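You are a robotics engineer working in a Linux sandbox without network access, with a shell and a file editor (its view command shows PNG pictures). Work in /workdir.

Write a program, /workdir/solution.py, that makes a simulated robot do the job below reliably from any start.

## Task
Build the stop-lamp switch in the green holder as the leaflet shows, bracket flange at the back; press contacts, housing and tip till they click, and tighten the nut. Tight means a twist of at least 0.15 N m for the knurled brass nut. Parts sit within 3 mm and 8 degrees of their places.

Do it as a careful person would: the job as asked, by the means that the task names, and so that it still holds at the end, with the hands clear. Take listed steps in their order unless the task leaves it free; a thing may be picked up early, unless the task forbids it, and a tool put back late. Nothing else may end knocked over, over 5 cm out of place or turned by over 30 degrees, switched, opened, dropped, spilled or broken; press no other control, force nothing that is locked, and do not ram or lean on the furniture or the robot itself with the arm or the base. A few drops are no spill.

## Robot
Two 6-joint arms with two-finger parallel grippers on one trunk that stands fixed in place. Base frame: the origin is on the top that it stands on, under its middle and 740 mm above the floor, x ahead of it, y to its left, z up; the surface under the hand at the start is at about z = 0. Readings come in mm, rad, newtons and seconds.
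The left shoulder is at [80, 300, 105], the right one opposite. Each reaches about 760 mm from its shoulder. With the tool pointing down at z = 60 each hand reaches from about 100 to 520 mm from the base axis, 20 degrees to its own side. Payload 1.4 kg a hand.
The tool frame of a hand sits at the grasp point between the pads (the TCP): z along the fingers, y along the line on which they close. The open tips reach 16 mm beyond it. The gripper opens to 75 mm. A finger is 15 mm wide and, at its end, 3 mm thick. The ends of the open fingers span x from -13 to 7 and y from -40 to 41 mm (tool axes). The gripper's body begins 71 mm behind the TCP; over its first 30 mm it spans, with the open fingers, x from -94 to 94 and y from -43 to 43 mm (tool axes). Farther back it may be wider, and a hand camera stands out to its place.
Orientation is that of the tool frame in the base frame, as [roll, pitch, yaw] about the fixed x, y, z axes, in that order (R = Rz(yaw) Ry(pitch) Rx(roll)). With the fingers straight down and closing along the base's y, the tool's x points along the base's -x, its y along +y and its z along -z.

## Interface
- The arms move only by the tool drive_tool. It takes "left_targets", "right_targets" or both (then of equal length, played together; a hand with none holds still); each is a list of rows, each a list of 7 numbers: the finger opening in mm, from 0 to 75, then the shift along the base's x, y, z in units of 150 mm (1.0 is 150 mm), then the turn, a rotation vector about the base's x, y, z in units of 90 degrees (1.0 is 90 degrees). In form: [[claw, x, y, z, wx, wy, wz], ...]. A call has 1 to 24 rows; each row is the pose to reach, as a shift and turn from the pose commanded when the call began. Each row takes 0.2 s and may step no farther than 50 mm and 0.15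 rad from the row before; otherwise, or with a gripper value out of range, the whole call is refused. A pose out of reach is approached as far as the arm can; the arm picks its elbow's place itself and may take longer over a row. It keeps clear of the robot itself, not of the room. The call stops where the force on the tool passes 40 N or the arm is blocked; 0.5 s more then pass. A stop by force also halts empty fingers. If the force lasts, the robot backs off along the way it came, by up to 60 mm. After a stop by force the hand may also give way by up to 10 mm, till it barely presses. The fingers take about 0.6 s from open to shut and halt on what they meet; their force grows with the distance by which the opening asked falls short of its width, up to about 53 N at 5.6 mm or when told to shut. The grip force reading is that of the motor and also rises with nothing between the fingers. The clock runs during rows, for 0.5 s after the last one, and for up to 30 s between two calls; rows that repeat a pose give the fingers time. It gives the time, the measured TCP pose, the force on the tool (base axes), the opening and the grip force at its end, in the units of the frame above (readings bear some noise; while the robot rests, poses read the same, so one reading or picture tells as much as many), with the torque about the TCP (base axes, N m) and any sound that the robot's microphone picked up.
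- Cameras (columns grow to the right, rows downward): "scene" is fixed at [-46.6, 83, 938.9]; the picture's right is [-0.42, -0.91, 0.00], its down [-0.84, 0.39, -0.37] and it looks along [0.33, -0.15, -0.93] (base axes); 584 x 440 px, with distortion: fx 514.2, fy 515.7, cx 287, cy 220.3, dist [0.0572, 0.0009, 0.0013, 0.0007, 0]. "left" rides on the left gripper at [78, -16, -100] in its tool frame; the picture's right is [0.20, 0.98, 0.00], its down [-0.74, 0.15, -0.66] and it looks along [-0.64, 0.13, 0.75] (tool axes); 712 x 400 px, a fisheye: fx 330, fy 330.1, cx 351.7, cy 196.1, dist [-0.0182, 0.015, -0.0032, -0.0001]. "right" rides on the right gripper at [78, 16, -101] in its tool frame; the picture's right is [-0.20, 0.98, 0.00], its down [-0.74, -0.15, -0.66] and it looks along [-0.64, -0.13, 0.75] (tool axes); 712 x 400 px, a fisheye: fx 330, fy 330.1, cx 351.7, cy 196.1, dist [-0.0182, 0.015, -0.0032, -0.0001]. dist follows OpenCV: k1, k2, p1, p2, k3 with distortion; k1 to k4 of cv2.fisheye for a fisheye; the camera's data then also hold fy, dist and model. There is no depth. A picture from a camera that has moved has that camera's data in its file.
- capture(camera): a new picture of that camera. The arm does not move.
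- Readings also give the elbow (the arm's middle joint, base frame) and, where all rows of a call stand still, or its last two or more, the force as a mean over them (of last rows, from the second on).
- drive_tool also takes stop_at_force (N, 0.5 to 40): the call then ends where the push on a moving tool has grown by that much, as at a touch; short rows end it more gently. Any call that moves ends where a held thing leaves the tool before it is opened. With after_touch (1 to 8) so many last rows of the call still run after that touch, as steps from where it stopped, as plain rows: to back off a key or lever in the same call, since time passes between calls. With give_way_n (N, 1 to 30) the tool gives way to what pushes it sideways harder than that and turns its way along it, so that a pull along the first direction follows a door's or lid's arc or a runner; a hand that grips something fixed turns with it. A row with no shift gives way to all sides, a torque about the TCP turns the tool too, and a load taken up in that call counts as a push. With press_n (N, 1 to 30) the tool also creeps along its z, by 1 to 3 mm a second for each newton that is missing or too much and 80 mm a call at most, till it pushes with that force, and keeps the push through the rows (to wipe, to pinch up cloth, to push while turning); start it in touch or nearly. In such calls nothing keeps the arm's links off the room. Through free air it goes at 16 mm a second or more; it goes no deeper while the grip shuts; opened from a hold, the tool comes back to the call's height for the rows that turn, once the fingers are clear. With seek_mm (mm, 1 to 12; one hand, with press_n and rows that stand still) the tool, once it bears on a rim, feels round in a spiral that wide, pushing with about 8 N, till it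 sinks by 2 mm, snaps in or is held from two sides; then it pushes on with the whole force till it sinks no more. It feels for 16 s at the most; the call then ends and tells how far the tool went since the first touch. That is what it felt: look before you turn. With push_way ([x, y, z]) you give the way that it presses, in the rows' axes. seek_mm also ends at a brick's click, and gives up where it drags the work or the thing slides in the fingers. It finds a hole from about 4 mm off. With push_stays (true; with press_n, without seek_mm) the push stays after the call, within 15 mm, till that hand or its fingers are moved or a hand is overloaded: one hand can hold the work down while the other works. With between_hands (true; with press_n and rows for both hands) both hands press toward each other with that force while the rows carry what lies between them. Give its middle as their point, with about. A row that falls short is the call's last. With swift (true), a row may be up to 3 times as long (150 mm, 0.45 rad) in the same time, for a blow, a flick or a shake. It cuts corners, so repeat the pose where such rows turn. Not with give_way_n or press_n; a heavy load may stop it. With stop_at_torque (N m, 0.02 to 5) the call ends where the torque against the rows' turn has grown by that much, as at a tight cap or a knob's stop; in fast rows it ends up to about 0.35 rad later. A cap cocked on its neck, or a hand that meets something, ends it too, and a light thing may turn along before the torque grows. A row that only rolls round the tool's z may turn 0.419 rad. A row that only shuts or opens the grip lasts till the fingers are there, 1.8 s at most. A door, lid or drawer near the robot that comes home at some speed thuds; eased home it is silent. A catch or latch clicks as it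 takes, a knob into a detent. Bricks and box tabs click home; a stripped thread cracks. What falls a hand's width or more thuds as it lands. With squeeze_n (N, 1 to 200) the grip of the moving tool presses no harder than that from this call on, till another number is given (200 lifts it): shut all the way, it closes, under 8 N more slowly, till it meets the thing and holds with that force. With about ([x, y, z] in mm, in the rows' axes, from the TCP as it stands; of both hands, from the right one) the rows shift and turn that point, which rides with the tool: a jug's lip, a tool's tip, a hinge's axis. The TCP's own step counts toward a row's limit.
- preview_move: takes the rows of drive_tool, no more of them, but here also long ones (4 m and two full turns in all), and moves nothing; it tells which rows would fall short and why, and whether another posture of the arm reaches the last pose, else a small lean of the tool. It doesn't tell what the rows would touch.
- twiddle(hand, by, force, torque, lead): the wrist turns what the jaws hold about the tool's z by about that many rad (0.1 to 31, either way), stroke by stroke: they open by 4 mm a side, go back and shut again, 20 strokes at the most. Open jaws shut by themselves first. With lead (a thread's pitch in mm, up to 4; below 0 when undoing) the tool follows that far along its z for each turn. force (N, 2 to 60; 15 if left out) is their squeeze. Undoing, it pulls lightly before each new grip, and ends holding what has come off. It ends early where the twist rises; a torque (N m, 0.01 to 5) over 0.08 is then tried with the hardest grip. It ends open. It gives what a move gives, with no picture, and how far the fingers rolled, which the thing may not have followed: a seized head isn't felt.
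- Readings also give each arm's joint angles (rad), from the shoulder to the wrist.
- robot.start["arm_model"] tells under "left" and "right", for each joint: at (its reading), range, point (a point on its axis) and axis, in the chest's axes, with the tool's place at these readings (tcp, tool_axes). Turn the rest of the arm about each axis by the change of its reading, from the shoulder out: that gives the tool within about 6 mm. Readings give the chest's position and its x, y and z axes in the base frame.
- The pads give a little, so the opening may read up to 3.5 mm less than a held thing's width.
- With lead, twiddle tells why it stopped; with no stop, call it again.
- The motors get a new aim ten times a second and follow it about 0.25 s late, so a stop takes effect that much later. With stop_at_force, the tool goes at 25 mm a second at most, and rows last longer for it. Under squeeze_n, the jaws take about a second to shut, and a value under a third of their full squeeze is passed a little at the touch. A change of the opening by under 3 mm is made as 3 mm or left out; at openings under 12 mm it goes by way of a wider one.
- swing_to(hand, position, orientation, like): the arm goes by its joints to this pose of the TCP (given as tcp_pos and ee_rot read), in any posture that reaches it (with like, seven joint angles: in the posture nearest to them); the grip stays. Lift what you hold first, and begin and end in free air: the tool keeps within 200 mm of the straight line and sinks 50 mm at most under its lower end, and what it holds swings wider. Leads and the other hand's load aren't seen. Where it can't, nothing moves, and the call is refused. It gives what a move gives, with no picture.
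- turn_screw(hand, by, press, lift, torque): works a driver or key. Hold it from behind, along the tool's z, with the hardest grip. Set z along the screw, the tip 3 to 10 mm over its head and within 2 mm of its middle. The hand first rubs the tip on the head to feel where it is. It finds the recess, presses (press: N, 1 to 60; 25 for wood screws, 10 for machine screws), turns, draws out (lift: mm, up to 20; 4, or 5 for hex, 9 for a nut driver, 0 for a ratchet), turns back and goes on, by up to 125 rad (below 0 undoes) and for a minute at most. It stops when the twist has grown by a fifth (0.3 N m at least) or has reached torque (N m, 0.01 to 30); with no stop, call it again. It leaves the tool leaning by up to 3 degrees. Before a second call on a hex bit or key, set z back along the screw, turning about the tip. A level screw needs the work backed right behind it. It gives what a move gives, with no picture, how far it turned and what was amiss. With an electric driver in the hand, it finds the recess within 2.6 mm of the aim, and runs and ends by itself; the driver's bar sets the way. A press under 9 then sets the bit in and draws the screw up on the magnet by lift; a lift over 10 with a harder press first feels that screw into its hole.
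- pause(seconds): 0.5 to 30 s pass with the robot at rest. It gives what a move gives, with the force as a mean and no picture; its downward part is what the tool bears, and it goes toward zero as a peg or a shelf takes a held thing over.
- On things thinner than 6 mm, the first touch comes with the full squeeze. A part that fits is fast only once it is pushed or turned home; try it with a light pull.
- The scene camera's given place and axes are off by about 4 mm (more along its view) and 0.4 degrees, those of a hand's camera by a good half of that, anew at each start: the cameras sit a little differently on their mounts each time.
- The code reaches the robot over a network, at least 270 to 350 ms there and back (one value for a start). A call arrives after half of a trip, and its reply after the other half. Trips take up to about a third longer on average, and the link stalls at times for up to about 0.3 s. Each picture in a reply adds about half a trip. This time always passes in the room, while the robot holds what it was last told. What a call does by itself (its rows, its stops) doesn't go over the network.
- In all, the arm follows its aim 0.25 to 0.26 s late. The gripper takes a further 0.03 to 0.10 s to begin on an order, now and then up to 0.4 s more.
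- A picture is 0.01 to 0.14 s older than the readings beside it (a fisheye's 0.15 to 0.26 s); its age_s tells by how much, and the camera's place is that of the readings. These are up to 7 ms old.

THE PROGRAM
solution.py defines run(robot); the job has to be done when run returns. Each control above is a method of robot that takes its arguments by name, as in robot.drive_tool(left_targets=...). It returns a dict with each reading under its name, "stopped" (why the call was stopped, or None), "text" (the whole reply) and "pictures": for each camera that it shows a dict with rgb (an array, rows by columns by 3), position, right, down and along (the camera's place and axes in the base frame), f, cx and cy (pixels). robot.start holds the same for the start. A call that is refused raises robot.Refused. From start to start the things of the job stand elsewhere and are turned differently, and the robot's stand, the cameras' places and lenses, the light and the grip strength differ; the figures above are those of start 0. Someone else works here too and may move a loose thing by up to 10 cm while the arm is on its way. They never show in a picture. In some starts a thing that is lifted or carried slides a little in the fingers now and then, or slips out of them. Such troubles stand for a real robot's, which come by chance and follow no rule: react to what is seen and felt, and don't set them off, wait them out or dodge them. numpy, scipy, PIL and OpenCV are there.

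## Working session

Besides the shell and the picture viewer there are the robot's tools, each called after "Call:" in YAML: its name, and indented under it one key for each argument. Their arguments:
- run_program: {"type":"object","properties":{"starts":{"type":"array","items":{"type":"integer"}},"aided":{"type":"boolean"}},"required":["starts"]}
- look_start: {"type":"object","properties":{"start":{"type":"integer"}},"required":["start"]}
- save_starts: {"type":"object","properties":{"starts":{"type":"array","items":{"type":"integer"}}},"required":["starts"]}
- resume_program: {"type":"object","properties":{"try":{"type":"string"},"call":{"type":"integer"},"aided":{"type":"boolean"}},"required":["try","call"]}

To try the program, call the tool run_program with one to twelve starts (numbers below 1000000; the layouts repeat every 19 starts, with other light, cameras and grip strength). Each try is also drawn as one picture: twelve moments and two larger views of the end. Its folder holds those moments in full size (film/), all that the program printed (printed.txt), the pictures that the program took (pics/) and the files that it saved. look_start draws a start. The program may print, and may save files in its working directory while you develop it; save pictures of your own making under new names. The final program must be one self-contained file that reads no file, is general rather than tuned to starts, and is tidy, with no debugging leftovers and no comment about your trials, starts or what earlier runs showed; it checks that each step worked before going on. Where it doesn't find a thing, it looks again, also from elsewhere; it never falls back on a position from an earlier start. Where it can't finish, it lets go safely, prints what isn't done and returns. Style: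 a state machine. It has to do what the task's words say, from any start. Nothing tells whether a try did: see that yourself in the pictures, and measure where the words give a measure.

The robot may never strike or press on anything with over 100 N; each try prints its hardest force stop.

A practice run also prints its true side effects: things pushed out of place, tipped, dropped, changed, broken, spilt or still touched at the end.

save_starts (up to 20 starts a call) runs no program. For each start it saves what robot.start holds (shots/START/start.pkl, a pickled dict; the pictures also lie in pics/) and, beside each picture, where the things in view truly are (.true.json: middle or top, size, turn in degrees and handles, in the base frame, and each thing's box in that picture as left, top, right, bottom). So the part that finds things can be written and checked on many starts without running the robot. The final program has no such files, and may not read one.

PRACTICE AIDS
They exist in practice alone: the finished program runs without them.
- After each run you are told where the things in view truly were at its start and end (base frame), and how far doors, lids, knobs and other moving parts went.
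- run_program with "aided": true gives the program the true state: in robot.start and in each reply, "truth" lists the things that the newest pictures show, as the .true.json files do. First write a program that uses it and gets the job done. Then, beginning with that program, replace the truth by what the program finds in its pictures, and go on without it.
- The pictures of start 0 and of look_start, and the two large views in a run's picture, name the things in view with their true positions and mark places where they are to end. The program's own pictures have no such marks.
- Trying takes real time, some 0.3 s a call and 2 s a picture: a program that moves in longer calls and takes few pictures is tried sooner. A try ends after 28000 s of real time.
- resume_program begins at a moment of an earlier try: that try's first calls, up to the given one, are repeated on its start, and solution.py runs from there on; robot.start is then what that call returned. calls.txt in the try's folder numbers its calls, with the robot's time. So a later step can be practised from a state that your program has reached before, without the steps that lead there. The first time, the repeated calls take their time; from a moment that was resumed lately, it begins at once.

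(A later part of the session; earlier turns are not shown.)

View /workdir/v/a.png

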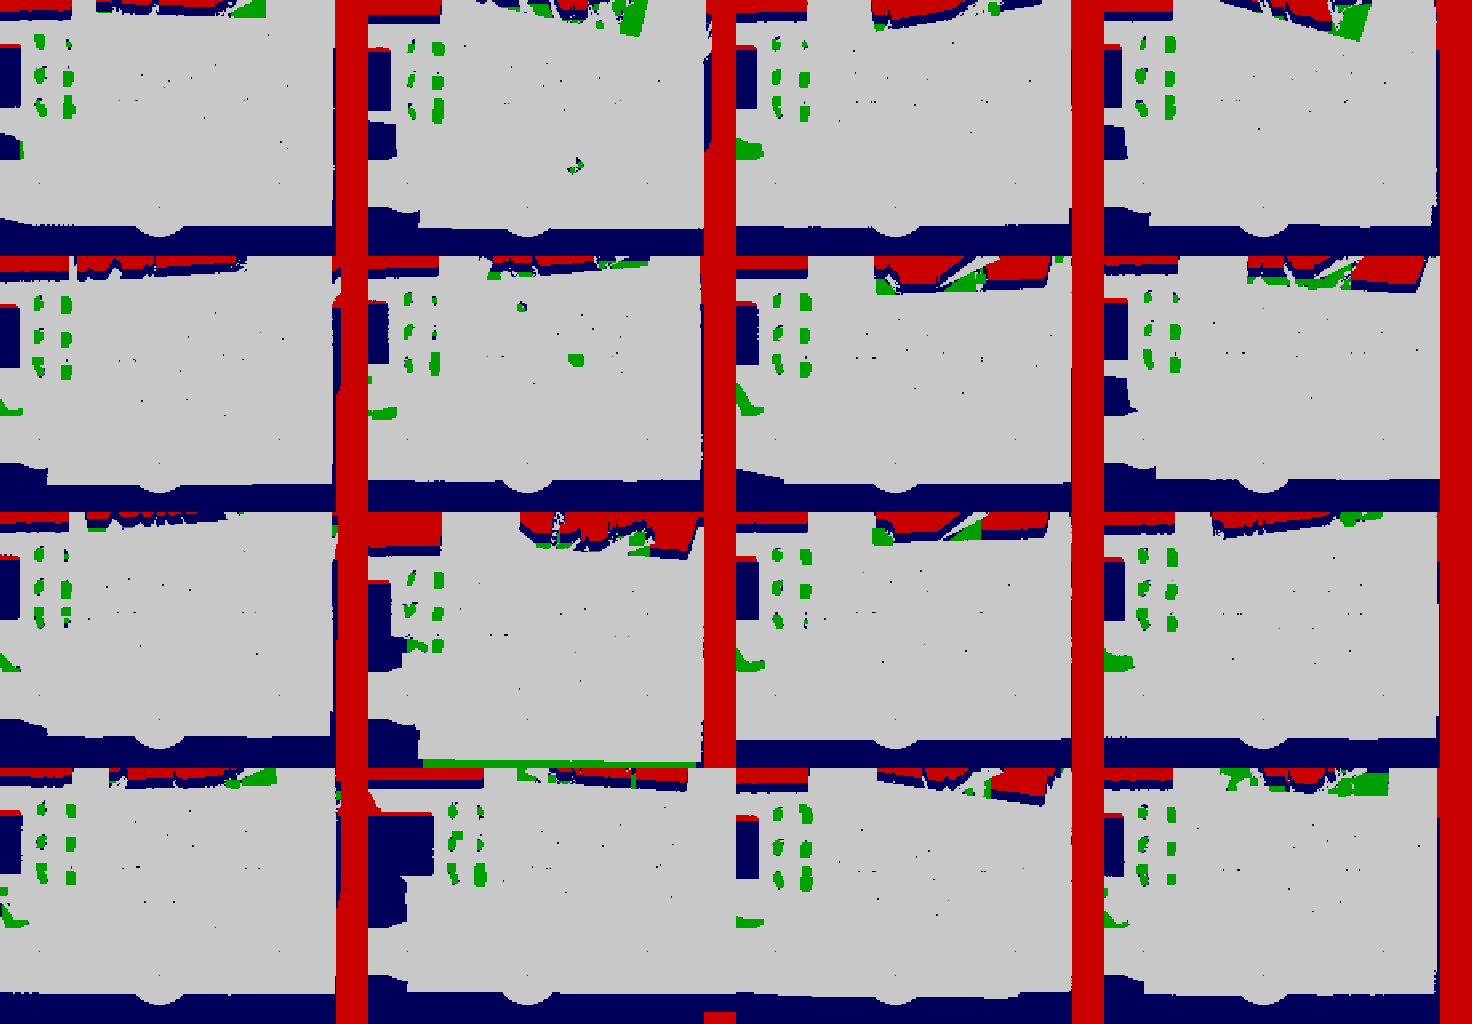

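```bash
cd /workdir; ls; wc -l src/*; cat exp/cfg.py; echo ----; cat exp/cfg_scatter.py
```

```text
__pycache__
bak
build.sh
cal1.pkl
cal1.py
cal2.py
cal3.py
cal4.py
cal5.py
dev.py
ed.py
exp
fake.py
finger.pkl
ft
ft0.log
ft1.log
ft1.py
ft2.py
ft3.py
ft_res.pk
kin.py
lg
m1.log
m2.log
m_bracket.log
m_spring.log
mc.py
p.py
pics
runs
sheet.py
shots
solution.py
src
start0
t.py
t2.py
t3.py
t4.py
tools.py
v
views.pkl
   244 src/a_geometry.py
   382 src/b_vision.py
   285 src/c_models.py
   384 src/d_arm.py
   257 src/e_bench.py
   306 src/f_find.py
   271 src/g_plan.py
   115 src/h_setup.py
   705 src/i_job.py
  2949 total
resume = "/workdir/runs/028_start49/ck/0120_rightcontact_grasp.pkl"
def hook(job):
    arm = job.hold.arm
    arm.set_grip(0, squeeze_n=50)
    print(arm.draw(15.5)); note("x")
    raise Done()
----
def patch(job):
    import os
    k = 0
    while True:
        try: os.mkdir("/tmp/scatter_%d" % k); break
        except FileExistsError: k += 1
    rng = np.random.default_rng(k + 100)
    pending = {STEPS[(4 * k + 3 * j) % 11].name for j in range(4)}
    note("SCATTER", k, sorted(pending))
    plain = job.approach
    def approach(arm, tool, lift):
        bench = job.bench
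        if arm.side in bench.held and job.step.name in pending:
            over = arm.reach(shifted(tool, lift * Z))
            goal = None if over is None else bench.raised(arm, over, max(14, bench.ceiling + 16 - carry(shifted(tool, lift * Z), FINGER_ENDS)[:, 2].min()))
            path = None if goal is None else bench.route(arm, goal, 8)
            if path:
                pending.discard(job.step.name)
                rows = arm.spread(path, 36); rows = rows[:max(1, min(len(rows) - 2, int(rng.integers(3, 10))))]
                arm.bias, arm.jitter = np.zeros((2, 6))
                arm.send(rows); arm.set_grip(arm.opening + 14); arm.set_grip(0)
                note("SCATTER drop", job.step.name, show_pose(bench, job.part()))
                arm.forget_command()
                raise Stopped("test drop")
        plain(arm, tool, lift)
    job.approach = approach
    Job.__getstate__ = lambda s: {a: b for a, b in s.__dict__.items() if a != "approach"}
```

```bash
cd /workdir; cat src/i_job*
```

```text
# ---------------------------------------------------------------------------- the leaflet

class Step:
    """One part of the leaflet: its seat on its host and the gates that it passes on the way there.

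    A gate is a height on the part's axis and a point of another thing that it has to meet.
    It is passed once the part has gone on by the entry.
    """

    def __init__(self, name, kind, host, seat, gates, drop=0.0, push=0.0, squeeze=40, yaw=0.0, entry=3.0):
        self.name, self.kind, self.host, self.seat, self.gates = name, KINDS[kind], host, seat, gates
        self.drop, self.push, self.squeeze, self.yaw, self.entry = drop, push, squeeze, yaw, entry


PLUNGER_TOP, NECK_TOP = ("plunger", (0, 0, 41)), ("housing", (0, 0, 51))
STEPS = [
    Step("base", "base", "holder", (0, 0, 11), [(0, "holder", (0, 0, 23))]),
    Step("right contact", "contact", "base", (0, -9, 4.2), [(0, "base", (0, -9, 18.2))], push=28, squeeze=50),
    Step("left contact", "contact", "base", (0, 9, 4.2), [(0, "base", (0, 9, 18.2))], push=28, squeeze=50),
    Step("spring", "spring", "base", (0, 0, 18.2), [(0, "base", (0, 0, 28))], drop=4.5),
    Step("slider", "slider", "base", (0, 0, 27.6), [(0, "base", (0, 0, 32.1))], drop=1.0),
    Step("plunger", "plunger", "slider", (0, 0, 9.4), [(0, "slider", (0, 0, 15.9))]),
    Step("housing", "housing", "base", (0, 0, 14), [(0, *PLUNGER_TOP), (33, *PLUNGER_TOP), (0, "base", (0, 0, 18.2))],
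         push=28, squeeze=50),
    Step("bracket", "bracket", "housing", (0, 0, 34.9), [(0, *PLUNGER_TOP), (0, *NECK_TOP)], drop=1.5,
         yaw=2.5 * DEG),
    Step("washer", "washer", "housing", (0, 0, 36.9), [(0, *PLUNGER_TOP), (0, *NECK_TOP)], drop=6),
    Step("nut", "nut", "housing", (0, 0, 43.9), [(0, *PLUNGER_TOP), (0, *NECK_TOP)]),
    Step("tip", "tip", "plunger", (0, 0, 34), [(0, *PLUNGER_TOP)], push=28, entry=0.2)]
NUT_DOWN, NUT_TWIST, NUT_OPENING, STROKE = 38.9, 0.2, 33.0, 120 * DEG
SEARCH_ORDER = ["housing", "tip", "base", "right contact", "left contact", "slider", "bracket", "nut",
                "plunger", "spring", "washer"]


# ---------------------------------------------------------------------------- the job

class Job:
    """The state machine. Each state is a method that returns the next state."""

    MOST_TRIES = 12

    def __init__(self, robot):
        self.bench = Bench(robot)
        self.todo, self.done = list(STEPS), []
        self.tries = self.jams = self.misses = 0
        self.hold = self.goal = None
        self.leads = {step.name: [] for step in STEPS}
        self.views, self.twists, self.heights = [], [], []
        self.surveyed = self.watching = self.threaded = self.clicked = False

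    def run(self, state=None):
        state = state or self.set_up
        while state is not None:
            checkpoint(self, state)  # dev
            try:
                state = state()
            except Exception as trouble:
                print(f"{self.step.name if self.todo else 'end'}: {trouble}")
                note("TROUBLE", Dev.state, trouble if isinstance(trouble, (Stopped, Trouble)) else traceback.format_exc())  # dev
                state = None if state == self.park else self.park if state == self.give_up else self.again(self.recover)
        print("Not done: " + ", ".join(step.name for step in self.todo) if self.todo else "The switch is built.")

    def again(self, state, share=1.0):
        """The state in which to try once more, as long as the step has tries left."""
        self.tries += share
        return state if self.tries < self.MOST_TRIES else self.give_up

    @property
    def step(self):
        return self.todo[0]

    # ------------------------------------------------------------------------ states

    def set_up(self):
        """Finds the cameras' seats, the holder and the arms' errors, and looks over the table."""
        bench = self.bench
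        if not self.tries:
            fit_mounts(bench)
        above = bench.look_from_above()
        places = holder_candidates(above)
        if not places:
            raise Trouble("the holder doesn't show")
        bench.put("holder", HOLDER, places[self.tries // 2 % len(places)][1])
        self.map_floor([above, View(bench.robot.start["pictures"]["scene"])])
        self.views = []
        for arm in (bench.left, bench.right):
            arm.sightings = []
            views = calibrate(bench, arm)
            if len(views) < 4:
                raise Trouble("the hand cameras don't find the holder")
            self.map_floor(views)
            self.views += views + list(sweep(bench, arm))
            if arm is bench.left:
                bench.go(arm, bench.parking(arm))
        return self.survey

    def survey(self):
        """Finds the fixtures and the parts in the pictures taken so far."""
        bench, views = self.bench, self.views
        self.map_floor(views)
        for name in ("rack", "stand"):
            place = locate_fixture(bench, views, name)
            if place is not None:
                bench.put(name, KINDS[name].shape, place)
        for view in views:
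            if not view.registered and not register(bench, view):
                view.pose = view.arm.true.forward(view.joints)[0] @ view.arm.mount
        for step in sorted(STEPS, key=lambda step: SEARCH_ORDER.index(step.name)):
            found = locate(bench, views, step.kind, step.name, step.kind.rests[:1])
            for rank, (score, place) in enumerate(found[:3]):
                centre, leads = carry(place, step.kind.centre), self.leads[step.name]
                if score > (0.55 if rank else 0.3) and all(norm(centre - lead) > 40 for lead in leads):
                    leads.append(centre)
            if found and found[0][0] > 0.62:
                bench.put(step.name, step.kind.shape, found[0][1])
        self.map_floor([])
        self.views, bench.ceiling, self.surveyed = [], 45, True
        return self.next_part

    def next_part(self):
        self.tries = self.jams = self.misses = 0
        self.hold = self.goal = None
        self.threaded = self.clicked = False
        self.bench.shunned, self.bench.ruled_out = [], []
        return self.find if self.todo else self.park

    def find(self):
        """Makes sure that the step's part has a known pose."""
        bench, step = self.bench, self.step
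        if step.name not in bench.things:
            place = search(bench, step.kind, step.name, self.leads[step.name], self.review)
            if place is None:
                self.tries += self.MOST_TRIES // 2
                raise Trouble("it is nowhere to be seen")
            bench.put(step.name, step.kind.shape, place)
            bench.floor.explain(step.kind.shape, place)
            self.map_floor([])
        return self.plan

    def plan(self):
        """Chooses the hand, the grip and whether the part has to be put down on the way."""
        bench, step = self.bench, self.step
        place, seat = bench.things[step.name][1], self.seat_site()
        lift = max(26, seat.lift) if norm((place - seat.place)[:2, 3]) < 15 else 26
        way = best_way(bench, seat, source=Site(step.name, step.kind, place, lift))
        self.hold, self.goal, self.jams = *(way[:2] if way else (None, None)), 0
        if way is None:
            raise Trouble("no grip fits")
        return self.take

    def take(self):
        """Brings the open fingers round the part, with a new look at each height."""
        bench, step, hold, arm = self.bench, self.step, self.hold, self.hold.arm
        arm.grip = hold.opening
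        self.approach(arm, hold.tool, hold.site.lift)
        heights = carry(hold.place, step.kind.corners)[:, 2]
        gaps = {lift: bench.finger_gap(shifted(hold.tool, lift * Z), hold.opening, (step.name,))
                for lift in (-1.5, *range(6, 34, 3))}
        hover = 1.4 * (gaps[-1.5] < 0 and np.ptp(heights) < 3)
        narrows = max([0] + [lift + 2 for lift, apart in gaps.items() if apart < 4.5 and lift > 0])
        above = max(narrows, heights.max() + 5 - carry(hold.tool, FINGER_ENDS)[:, 2].min())
        for lift in (above, hover + 1, hover):
            place = self.sight(arm)
            tool = place @ hold.twin @ hold.grip.pose
            if norm(gap(tool, hold.tool) * [1, 1, 1, 25, 25, 25]) > 6:
                self.withdraw(arm)
                return self.again(self.plan)
            if lift == hover + 1 and narrows:
                arm.settle(shifted(tool, above * Z), 0.8)
                if not arm.lower(tool, TIP * Z, above - 3, lift + 2, 3, 0.35, slack=3.2):
                    raise Trouble("a finger meets something beside it")
            miss = arm.settle(shifted(tool, lift * Z), 1.6 if lift > hover else 0.7)
            note("take", round(lift, 1), show(gap(shifted(tool, lift * Z), arm.tool)))  # dev
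            if miss[2] < -3 and self.headroom(arm.tool) > 6:
                raise Trouble("the fingers can't get down beside it")
        if norm(miss) > 1.5:
            miss = self.dip(shifted(tool, hover * Z))
        lowest = shifted(tool, (1 - self.headroom(tool)) * Z)
        doubtful = self.misses and not hover and bench.finger_gap(lowest, hold.opening) > 0.5
        if (miss[2] < -1.5 or doubtful) and self.headroom(tool) > -1:
            self.feel_ground(lowest)
            miss = self.dip(shifted(tool, hover * Z))
        if miss[2] < -1.5 or norm(miss) > 3:
            raise Trouble("the fingers can't get down beside it")
        if hover:
            arm.lower(tool, TIP * Z, -0.6, -4, 0.8)
            note("touch", show(gap(tool, arm.tool)), arm.force)  # dev
        return self.grasp

    def grasp(self):
        """Shuts the fingers on the part, gently at first, lifts it and looks how it sits."""
        bench, step, hold, arm = self.bench, self.step, self.hold, self.hold.arm
        place, width = bench.things[step.name][1] @ hold.twin, hold.grip.width
        for squeeze in (4, step.squeeze):
            arm.set_grip(0, squeeze_n=squeeze)
        note("shut", arm.opening, width, arm.reply[arm.side + "_gripper_force"])  # dev
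        centre = carry(place, step.kind.centre)
        if not min(width - 3.6, 0.8 * width) < arm.opening < width + 1.5:
            bench.ruled_out += [centre] * (arm.opening < 1 and self.misses > 1)
            self.misses += 1
            raise Trouble("the fingers didn't close on it as planned")
        seat = inverse(arm.tool) @ place
        aside = carry(seat, carry(hold.grip.pose, 12 * Z))[1]
        bench.held[arm.side] = (step.kind.shape, shifted(seat, -aside * Y))
        self.forget_part()
        top = shifted(arm.tool, hold.site.lift * Z)
        sunk = bench.support(centre) - carry(place, step.kind.corners)[:, 2].min()
        if sunk > 3 and not arm.draw(sunk):
            raise Trouble("it doesn't come out")
        arm.glide(top)
        self.weigh(arm, [bench.look(arm)])
        return self.carry

    def carry(self):
        """Keeps to the plan if the hand has about the grip that was planned; else plans anew."""
        bench, arm = self.bench, self.hold.arm
        grip = self.grip()
        if self.goal is None or not grip.near(self.goal.grip):
            way = best_way(bench, self.seat_site(), arm=arm, grip=grip, toll=4 * self.jams)
            if way is None:
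                return self.let_fall
            self.goal = way[0]
        self.hold = self.goal
        note("carry", show_hold(bench, self.hold))  # dev
        return self.align if self.hold.site.final else self.put_down

    def put_down(self):
        """Sets the part on the table, to be taken anew."""
        bench, hold, arm = self.bench, self.hold, self.hold.arm
        self.approach(arm, hold.tool, hold.site.lift)
        self.weigh(arm, [bench.look(arm)])
        self.move_part(shifted(hold.place, 6 * Z))
        self.sink(hold.place, 4, hold.drop or -3, 1.2, 0.3)
        self.let_go(hold.place)
        if hold.site.tips_to:
            self.forget_part()
        return self.again(self.find, 0.5)

    def let_fall(self):
        """Lets a part that can't be set down slide from the fingers just over the table."""
        bench, step, arm = self.bench, self.step, self.hold.arm
        spot = next(free_spots(bench, step.name, step.kind, arm))
        tool = pose(spot, arm.attitude(spot, 0, 15 * DEG))
        points = np.vstack([FINGER_ENDS, carry(bench.held[arm.side][1], step.kind.corners)])
        tool = shifted(tool, (2 - carry(tool, points)[:, 2].min()) * Z)
        self.approach(arm, tool, 30)
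        arm.glide(shifted(tool, 6 * Z), 0.9)
        arm.glide(tool)
        arm.set_grip(arm.opening + 14)
        self.forget_part(carry(tool, TIP * Z))
        del bench.held[arm.side]
        self.withdraw(arm, 15)
        return self.again(self.find)

    def align(self):
        """Brings the part over its seat and the left camera beside it, and measures the grip."""
        bench, step, hold = self.bench, self.step, self.hold
        self.approach(bench.right, hold.tool, hold.site.lift)
        busy = [bench.right.reach(shifted(hold.tool, lift * Z)) for lift in (hold.site.lift, 0)] + [bench.right.joints]
        path = way_to_watch(bench, step.kind.shape, shifted(hold.place, hold.site.lift * Z), busy)
        self.watching = path is not None
        if path:
            bench.left.travel(path)
        self.observe()
        if not self.grip().near(hold.grip):
            return self.again(self.carry, 0.5)
        self.move_part(shifted(self.gates()[0][1], 9 * Z), 0.9)
        return self.insert

    def insert(self):
        """Leads the part through its gates, with a new look and a new try where it stalls."""
        step, hold = self.step, self.hold
        index, stalls, hold.arm.sounds = 0, 0, ""
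        while index < len(step.gates):
            rise, place = self.gates()[index]
            if self.rise() > rise + 2 or stalls:
                if self.rise() > rise + 6.5 and index:
                    self.sink(place, self.rise() - rise - 2.5, 4, 2.5)
                self.move_part(shifted(place, 4 * Z))
                self.observe()
                rise, place = self.gates()[index]
                place = shifted(place, 0.7 * (stalls > 1) * turn(Z * (2.1 * stalls + self.jams)) @ X)
            depth = min(step.entry + 1.5, rise - hold.drop)
            if self.sink(place, min(3, self.rise() - rise - 1), -depth, 1.1, 0.35) or self.rise() < rise - step.entry:
                index, stalls = index + 1, 0
            else:
                stalls += 1
                note("stall", index, round(self.rise() - rise, 1))  # dev
                if stalls > 4:
                    raise Trouble("it jams at the entry")
        place = self.seat() @ hold.twin
        enough = max(6.3, 7.7 - step.entry) if step.push else max(hold.drop + 2.2, rise - 6)
        for _ in range(3):
            self.sink(place, self.rise() - 2, hold.drop or -2.5, 1.8)
            note("sunk to", show(gap(self.part(), self.seat() @ hold.twin)))  # dev
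            place = None if self.rise() < enough else self.wriggle(place)
< truncated lines 299-408 >
...d else 0))
        self.withdraw(arm)
        if self.threaded:
            return self.reach_nut
        self.forget_part()
        return self.audit

    def audit(self):
        """Looks at the holder: the part may be in it, and loose parts that have left it go back on the list."""
        views = self.look_at_holder()
        if self.hold and self.in_place(self.step, views, least=0.42, sure=self.clicked):
            return self.reach_nut if self.step.name == "nut" else self.tick_off
        while self.done and views and self.step.name not in self.bench.things:
            step = STEPS[len(self.done) - 1]
            if step.push or step.name == "nut" or self.in_place(step, views):
                break
            self.todo.insert(0, step)
            self.done.pop()
        return self.find

    def give_up(self):
        """Lets go of what a hand still holds."""
        if self.hold and self.hold.arm.side in self.bench.held:
            self.withdraw(self.hold.arm)
            self.let_fall()
        return self.park

    def park(self):
        """Takes both hands away."""
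        bench = self.bench
        for arm in (bench.left, bench.right):
            if self.surveyed:
                self.withdraw(arm)
                bench.go(arm, bench.parking(arm))
        return None

    # ------------------------------------------------------------------------ looking

    def map_floor(self, views):
        bench = self.bench
        for view in views:
            bench.floor.carve(view)
        for thing in bench.things.values():
            bench.floor.explain(*thing)
        bench.floor.update(bench.holder[0, 3] + 50)

    def forget_part(self, point=None, step=None):
        """Drops the known pose of a step's part, but keeps in mind where to look for it."""
        step = step or self.step
        if step.name in self.bench.things:
            self.leads[step.name][:1] = [carry(self.bench.things.pop(step.name)[1], step.kind.centre)]
        if point is not None:
            self.leads[step.name][:1] = [point]

    def review(self, view):
        """Follows or forgets the parts on the table, near the missing one, that have left their places."""
        bench = self.bench
        for step, lead in itertools.product(self.todo[1:], self.leads[self.step.name][:1]):
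            if step.name not in bench.things:
                continue
            kind, place = step.kind, bench.things[step.name][1]
            centre = carry(place, kind.centre)
            if norm(centre - lead) > 80 or bench.support(centre) > 1 or view_merit(view, kind, centre) < 0.8:
                continue
            if Finder(bench, view, kind, step.name, centre, 3).refind(place)[0] < 0.25:
                self.forget_part(step=step)
                for score, place in locate(bench, [view], kind, step.name, kind.rests)[:1]:
                    if score > 0.6:
                        bench.put(step.name, kind.shape, place)
                note("review", step.name, step.name in bench.things and show_pose(bench, place))  # dev

    def sight(self, arm):
        """The pose of the step's part in a new picture; it has to lie about where it lay.

        Its height is known better than the hand's, so a difference in height goes to the hand.
        """
        bench, step, kind = self.bench, self.step, self.step.kind
        view, old = bench.look(arm), bench.things[step.name][1]
        register(bench, view)
        centre = carry(old, kind.centre)
        finder = Finder(bench, view, kind, step.name, centre, 8)
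        remote = min(norm(centre - place[:3, 3]) for _, place in bench.fixtures()) if view.registered else np.inf
        firmness = stiffness([2, 2, np.clip(0.009 * remote, 0.4, 1.4)], kind.play(old, 0.012), pivot=centre - old[:3, 3])
        fit = hunt([view], kind, old, firmness, finder.others)
        score, moved = finder.score(fit.pose), carry(fit.pose, kind.centre) - centre
        note("sight", round(score, 2), view.registered, show(gap(fit.pose, old)))  # dev
        snap(self, [view], [(step.kind.shape, fit.pose)])  # dev
        if score < np.interp(norm(moved), (2, 4.5), (0.28, 0.45)):
            raise Trouble("it isn't where it was")
        arm.correct(-moved[2] * Z)
        bench.put(step.name, kind.shape, shifted(fit.pose, -moved[2] * Z))
        return bench.things[step.name][1]

    def gripping(self, arm):
        return arm.opening > max(1.0, 0.3 * self.hold.grip.width)

    def grip(self):
        """The grip that the hand has, as last measured."""
        return Grip(inverse(self.bench.held[self.hold.arm.side][1]), self.hold.grip.width)

    def weigh(self, arm, views):
        """Measures how the part sits in the fingers."""
        bench, step = self.bench, self.step
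        if not self.gripping(arm):
            raise Trouble("it has left the fingers")
        tool, place = arm.tool, arm.tool @ bench.held[arm.side][1]
        pivot, others = carry(tool, (TIP - 3) * Z) - place[:3, 3], bench.near(place[:3, 3], 150)
        fits, roll = [], 0.12 if step.kind.shape.sheets else 0.045
        for slack in (0.7 * len(views), 3, 5):
            firmness = stiffness([slack, 0.6, slack], [roll, 0.05 * slack, roll], tool[:3, :3], pivot)
            fits.append(hunt(views, step.kind, place, firmness, others))
            fit = fits[-1]; note("weigh", len(views), round(fit.agreement, 2), round(fit.colour, 2), fit.count, show(gap(inverse(tool) @ fit.pose, inverse(tool) @ place)), arm.opening)  # dev
            if fits[-1].agreement > 0.55:
                break
        most = max(1, *(fit.count for fit in fits))
        fit = max(fits, key=lambda fit: fit.agreement * (fit.count / most) ** 0.3 - 0.06 * fits.index(fit))
        snap(self, views, [(step.kind.shape, fit.pose)])  # dev
        if fit.agreement > 0.3:
            bench.held[arm.side] = (step.kind.shape, inverse(tool) @ fit.pose)

    def watch(self):
        """Pictures of the holder from the right hand and, if it is there, from the left."""
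        bench, views = self.bench, []
        for arm in (bench.right, bench.left)[:1 + self.watching]:
            view = bench.look(arm)
            if register(bench, view, ("holder",)) or arm is bench.right:
                views.append(view)
        return views

    def observe(self):
        """Measures the held part and the parts that it has to meet."""
        bench, step = self.bench, self.step
        views = self.watch()
        for name in sorted({step.host} | {gate[1] for gate in step.gates}):
            if name != "holder":
                shape, place = bench.things[name]
                others = bench.near(place[:3, 3], 90, (name,)) + bench.loads()
                fit = fit_thing(views, shape, place, stiffness([0.4, 0.4, 0.2], 0.01), others, NARROW)
                note("host", name, round(fit.agreement, 2), fit.count, show(gap(fit.pose, place)))  # dev
                bench.put(name, shape, fit.pose)
        self.weigh(bench.right, views)

    def look_at_holder(self):
        self.watching = False
        return list(look_round(self.bench, carry(self.bench.holder, 35 * Z), 190, int(self.tries)))

    def in_place(self, step, views, sure=False, least=0.3):
        """Measures a part at its seat; whether it sits there. It stays known if it shows just above."""
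        bench, seat = self.bench, self.seat(step)
        firmness = stiffness([1, 1, 2.5], [0.05, 0.05, 0.05 if step.kind.fold else 0.002])
        self.forget_part(step=step)
        for rise in (0, 6):
            fit = hunt(views, step.kind, shifted(seat, rise * Z), firmness, bench.near(seat[:3, 3], 60, (step.name,)))
            note("check", step.name, round(fit.agreement, 2), round(fit.colour, 2), fit.count, show(gap(fit.pose, seat)), show_pose(bench, fit.pose))  # dev
            snap(self, views, [(step.kind.shape, fit.pose)])  # dev
            off = np.abs(gap(fit.pose, seat))
            near = norm(off[:2]) < 2.5 and off[2] < (1.5 if step.push else 3) and off[3:].max() < 9 * DEG
            sits = near and fit.agreement > 0.35 and fit.colour > least
            if sits or sure or (fit.agreement > 0.55 and fit.colour > 0.45):
                bench.put(step.name, step.kind.shape, seat if sure and not sits else fit.pose)
                return sits or sure
        return False

    # ------------------------------------------------------------------------ where the part belongs

    def seat(self, step=None):
        """The pose in which a step's part belongs, on its host as that stands."""
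        things, step = self.bench.things, step or self.step
        frame = things["housing" if "housing" in self.done else "base" if self.done else "holder"][1]
        yaw = heading(self.bench.holder[:3, 0])
        yaw += wrap(heading(frame[:3, 0]) - yaw, np.pi)
        return pose(self.point_of(step.host, step.seat), turn(Z * (yaw + step.yaw)))

    def point_of(self, name, point):
        return carry(self.bench.things[name][1], point)

    def gates(self):
        """For each gate, how far above the seat the part meets it, and the part's pose there."""
        seat, result = self.seat(), []
        for height, name, point in self.step.gates:
            place = pose(self.point_of(name, point) - height * Z, seat[:3, :3])
            result.append((place[2, 3] - seat[2, 3], place @ self.hold.twin))
        return result

    def seat_site(self):
        step, seat = self.step, self.seat()
        rise = self.point_of(*step.gates[0][1:])[2] - seat[2, 3]
        return Site(step.name, step.kind, seat, rise + 9, step.drop, final=True, lean_cost=3 if step.push else 1.5)

    # ------------------------------------------------------------------------ the nut

    def nut_tool(self, angle):
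        """The tool's pose on the nut, an angle into a stroke."""
        place, arm = self.bench.things["nut"][1], self.bench.right
        yaw = heading(place[:3, 3] - arm.base) + STROKE / 2 - angle
        return pose(place[:3, 3] + (TIP + 2.5) * Z, turn(Z * yaw) @ FINGERS_DOWN)

    def grip_nut(self, squeeze):
        arm = self.bench.right
        arm.glide(self.nut_tool(-0.04), 0.7)
        arm.settle(self.nut_tool(0), 1.3)
        arm.set_grip(0, squeeze_n=squeeze)

    def nut_height(self):
        """Measures how high the nut stands on the housing."""
        bench, kind = self.bench, self.step.kind
        views, old = self.watch(), bench.things["nut"][1]
        fit = hunt(views, kind, old, stiffness([0.3, 0.3, 1.2], [0.02, 0.02, 0.002]), bench.near(old[:3, 3], 60, ("nut",)))
        height = carry(inverse(bench.things["housing"][1]), fit.pose[:3, 3])[2]
        snap(self, views, [(kind.shape, fit.pose)])  # dev
        bench.put("nut", kind.shape, pose(self.point_of("housing", height * Z), old[:3, :3]))
        return height

    # ------------------------------------------------------------------------ moving

    def part(self):
        arm = self.hold.arm
        return arm.tool @ self.bench.held[arm.side][1]

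    def approach(self, arm, tool, lift):
        """Goes through free air to a posture well above a pose of the tool."""
        bench, over = self.bench, arm.reach(shifted(tool, lift * Z))
        rise = max(14, bench.ceiling + 16 - carry(shifted(tool, lift * Z), FINGER_ENDS)[:, 2].min())
        goal = None if over is None else bench.raised(arm, over, rise)
        if goal is None or not bench.go(arm, goal):
            raise Trouble("the way there is blocked")

    def withdraw(self, arm, least=0):
        """Lifts the hand straight up, clear of what stands round it; False if what it holds is stuck."""
        bench = self.bench
        ends = carry(arm.tool, FINGER_ENDS)
        if arm.side in bench.held:
            shape, seat = bench.held[arm.side]
            ends = np.vstack([ends, carry(arm.tool @ seat, shape.skin(3))])
        tops = [carry(place, np.vstack(shape.corners))[:, 2].max()
                for shape, place in bench.near(ends.mean(axis=0), 25, ("mast",))]
        rise = max(least, max([bench.ceiling] + tops) + 12 - ends[:, 2].min())
        top = shifted(arm.tool, rise * Z)
        if arm.side in bench.held and bench.distance(ends) < 1.5 and not arm.draw(min(rise, 14)):
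            return False
        arm.glide(top)
        return True

    def dip(self, tool):
        """Comes down to a pose once more; gives the miss."""
        self.hold.arm.settle(shifted(tool, 4 * Z), 1.5)
        return self.hold.arm.settle(tool)

    def headroom(self, tool):
        """How high the open fingers are above what the part lies on."""
        ends = np.vstack([carry(tool @ place, FINGER.corners[0]) for place in finger_places(self.hold.opening)])
        return ends[:, 2].min() - self.bench.support(carry(self.hold.place, self.step.kind.centre))

    def feel_ground(self, lowest):
        """Learns how far the part truly is from the camera by a touch on what it lies on."""
        arm = self.hold.arm
        if not arm.lower(lowest, TIP * Z, min(5, arm.tool[2, 3] - lowest[2, 3] - 2), -7, 1.2, slack=3.2):
            ray = carry(self.hold.place, self.step.kind.centre) - carry(arm.tool, arm.mount[:3, 3])
            note("ground", self.headroom(arm.tool), arm.force)  # dev
            if -3 < self.headroom(arm.tool) < 6.5:
                aside = ray[:2] * -ray[2] / (ray[2] ** 2 + 0.15 * ray[:2] @ ray[:2])
                arm.correct(np.r_[aside, -1] * (self.headroom(arm.tool) + 0.2))

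    def rise(self):
        """How far the held part is above its seat."""
        return self.part()[2, 3] - self.seat()[2, 3]

    def move_part(self, place, trust=0.6):
        arm = self.hold.arm
        arm.glide(place @ inverse(self.bench.held[arm.side][1]), trust)
        moved(place, self.part(), arm.force)  # dev

    def sink(self, place, first, last, stride, trust=0.0):
        """Lowers the part from one height above a pose to another; False where something holds it up."""
        arm = self.hold.arm
        seat = self.bench.held[arm.side][1]
        return arm.lower(place @ inverse(seat), seat[:3, 3], first, last, stride, trust)

    def wriggle(self, place):
        """Stirs a stuck part under a light push; the pose above which it slipped on down, or None."""
        height, swing = self.part()[2, 3] - place[2, 3], 0.25 / self.step.kind.shape.high[:2].max()
        for index, share in enumerate((1, 2, 0, -1, -2, 0)):
            stirred = nudged(place, np.r_[0.7 * np.cos(2.1 * index), 0.7 * np.sin(2.1 * index), 0, 0, 0, share * swing])
            self.move_part(shifted(stirred, (height - 2.4) * Z), 0.0)
            if self.part()[2, 3] - place[2, 3] < height - 1.3:
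                return stirred
        return None

    def let_go(self, place):
        bench, arm = self.bench, self.hold.arm
        arm.set_grip(self.hold.opening)
        del bench.held[arm.side]
        bench.put(self.step.name, self.step.kind.shape, place)
        self.withdraw(arm, 15)


def run(robot):
    Job(robot).run()
```

```bash
cd /workdir; sed -n 295,412p src/i_job.py
```

```text
        for _ in range(3):
            self.sink(place, self.rise() - 2, hold.drop or -2.5, 1.8)
            note("sunk to", show(gap(self.part(), self.seat() @ hold.twin)))  # dev
            place = None if self.rise() < enough else self.wriggle(place)
            if place is None:
                break
        if self.rise() > enough:
            raise Trouble("it stops short of its seat")
        return self.press if step.push else self.release

    def press(self):
        """Pushes harder and harder, following the part as it gives, till it clicks."""
        step, arm = self.step, self.bench.right
        rest, start, joints = arm.command, arm.tool, arm.joints
        for force in np.arange(4, step.push + 1, 4):
            if "snap" in arm.sounds:
                break
            advance = np.clip(start[2, 3] - arm.tool[2, 3] - 1, 0, 9)
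            command = rest + arm.true.solve(shifted(start, -advance * Z), joints) - joints + arm.load(-force * Z)
            arm.send([(arm.command + command) / 2, command, command, command])
            note("press", force, arm.force, show(gap(self.part(), self.seat() @ self.hold.twin)))  # dev
        self.clicked = "snap" in arm.sounds
        rest = rest + arm.true.solve(shifted(start, min(0, arm.tool[2, 3] - start[2, 3] + 1) * Z), joints) - joints
        arm.send([rest + share * (arm.command - rest) for share in (0.75, 0.5, 0.25, 0, 0)])
        if not self.clicked and self.rise() > 0.7:
            raise Trouble("it doesn't click")
        return self.release

    def release(self):
        self.let_go(self.seat())
        return self.check

    def check(self):
        """Looks whether the part sits in its place, from two more sides if that isn't clear."""
        step = self.step
        if not (self.in_place(step, self.watch(), sure=self.clicked) or self.in_place(step, self.look_at_holder())):
            raise Trouble("it doesn't sit in its place")
        return self.reach_nut if step.name == "nut" else self.tick_off

    def reach_nut(self):
        """Sets the open fingers round the nut."""
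        bench, arm = self.bench, self.bench.right
        self.threaded, self.watching, arm.grip = True, False, NUT_OPENING
        bench.go(bench.left, bench.parking(bench.left), 8)
        self.approach(arm, self.nut_tool(0), 14)
        self.nut_height()
        arm.settle(shifted(self.nut_tool(0), 11 * Z), 1.3)
        self.twists, self.heights = [], []
        return self.run_down

    def run_down(self):
        """One stroke with a grip so light that the fingers slip when the nut is down."""
        arm = self.bench.right
        self.grip_nut(10)
        arm.glide(shifted(self.nut_tool(STROKE), -0.6 * Z), 0.0)
        self.twists.append(arm.twist)
        arm.set_grip(NUT_OPENING)
        self.heights.append(self.nut_height())
        note("stroke", round(self.heights[-1], 2), self.twists[-1])  # dev
        down = sum(height < NUT_DOWN + 0.6 for height in self.heights)
        if len(self.heights) > 11 and np.mean(self.heights[-7:-3]) - 0.5 < np.mean(self.heights[-3:]) < NUT_DOWN + 2.2:
            down = 3
        if down > 2 or (down and self.twists[-1] > np.median(self.twists) + 0.08):
            return self.tighten
        if len(self.heights) > 24:
            raise Trouble("it doesn't run down the thread")
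        return self.run_down

    def tighten(self):
        """Turns on in small steps with a firm grip, till the twist stays well over that of the free nut."""
        arm, free = self.bench.right, np.median(self.twists)
        self.grip_nut(50)
        for angle in np.arange(2, 110, 2) * DEG:
            arm.glide(self.nut_tool(angle), 0.0)
            twists = [arm.twist - free]
            while twists[0] > 1.3 * NUT_TWIST and len(twists) < 5:
                arm.send([arm.command] * 2)
                twists.append(arm.twist - free)
            note("tighten", round(angle / DEG), free, np.array(twists), show(gap(arm.tool, self.nut_tool(angle))))  # dev
            if len(twists) > 2 and np.mean(twists[2:]) > NUT_TWIST:
                arm.set_grip(NUT_OPENING)
                self.withdraw(arm, 15)
                print(f"nut: tightened with {np.mean(twists[2:]):.2f} N m")
                if self.nut_height() > NUT_DOWN + 2.5:
                    raise Trouble("it is tight but not down")
                return self.tick_off
        arm.set_grip(NUT_OPENING)
        return self.run_down

    def tick_off(self):
        self.done.append(self.todo.pop(0).name)
        return self.next_part

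    def recover(self):
        """Gets the hands clear and goes on from what is then known."""
        bench = self.bench
        if not self.surveyed:
            for arm in (bench.right, bench.left):
                arm.travel([bench.parking(arm)])
            return self.set_up
        arm = self.hold.arm if self.hold else bench.right
        if self.hold and not self.threaded:
            bench.shunned.append(self.hold.tool)
        if arm.side in bench.held and self.gripping(arm):
            if self.withdraw(arm):
                self.jams += 1
                self.goal = self.goal if self.jams < 2 else None
                return self.carry
            if self.hold.site.final and self.rise() < 2:
                return self.release
        if arm.side in bench.held:
            self.forget_part(carry(self.part(), self.step.kind.centre))
            del bench.held[arm.side]
        arm.set_grip(max(arm.grip, arm.opening + 5, self.hold.opening if self.hold else 0))
        self.withdraw(arm)
        if self.threaded:
            return self.reach_nut
        self.forget_part()
```

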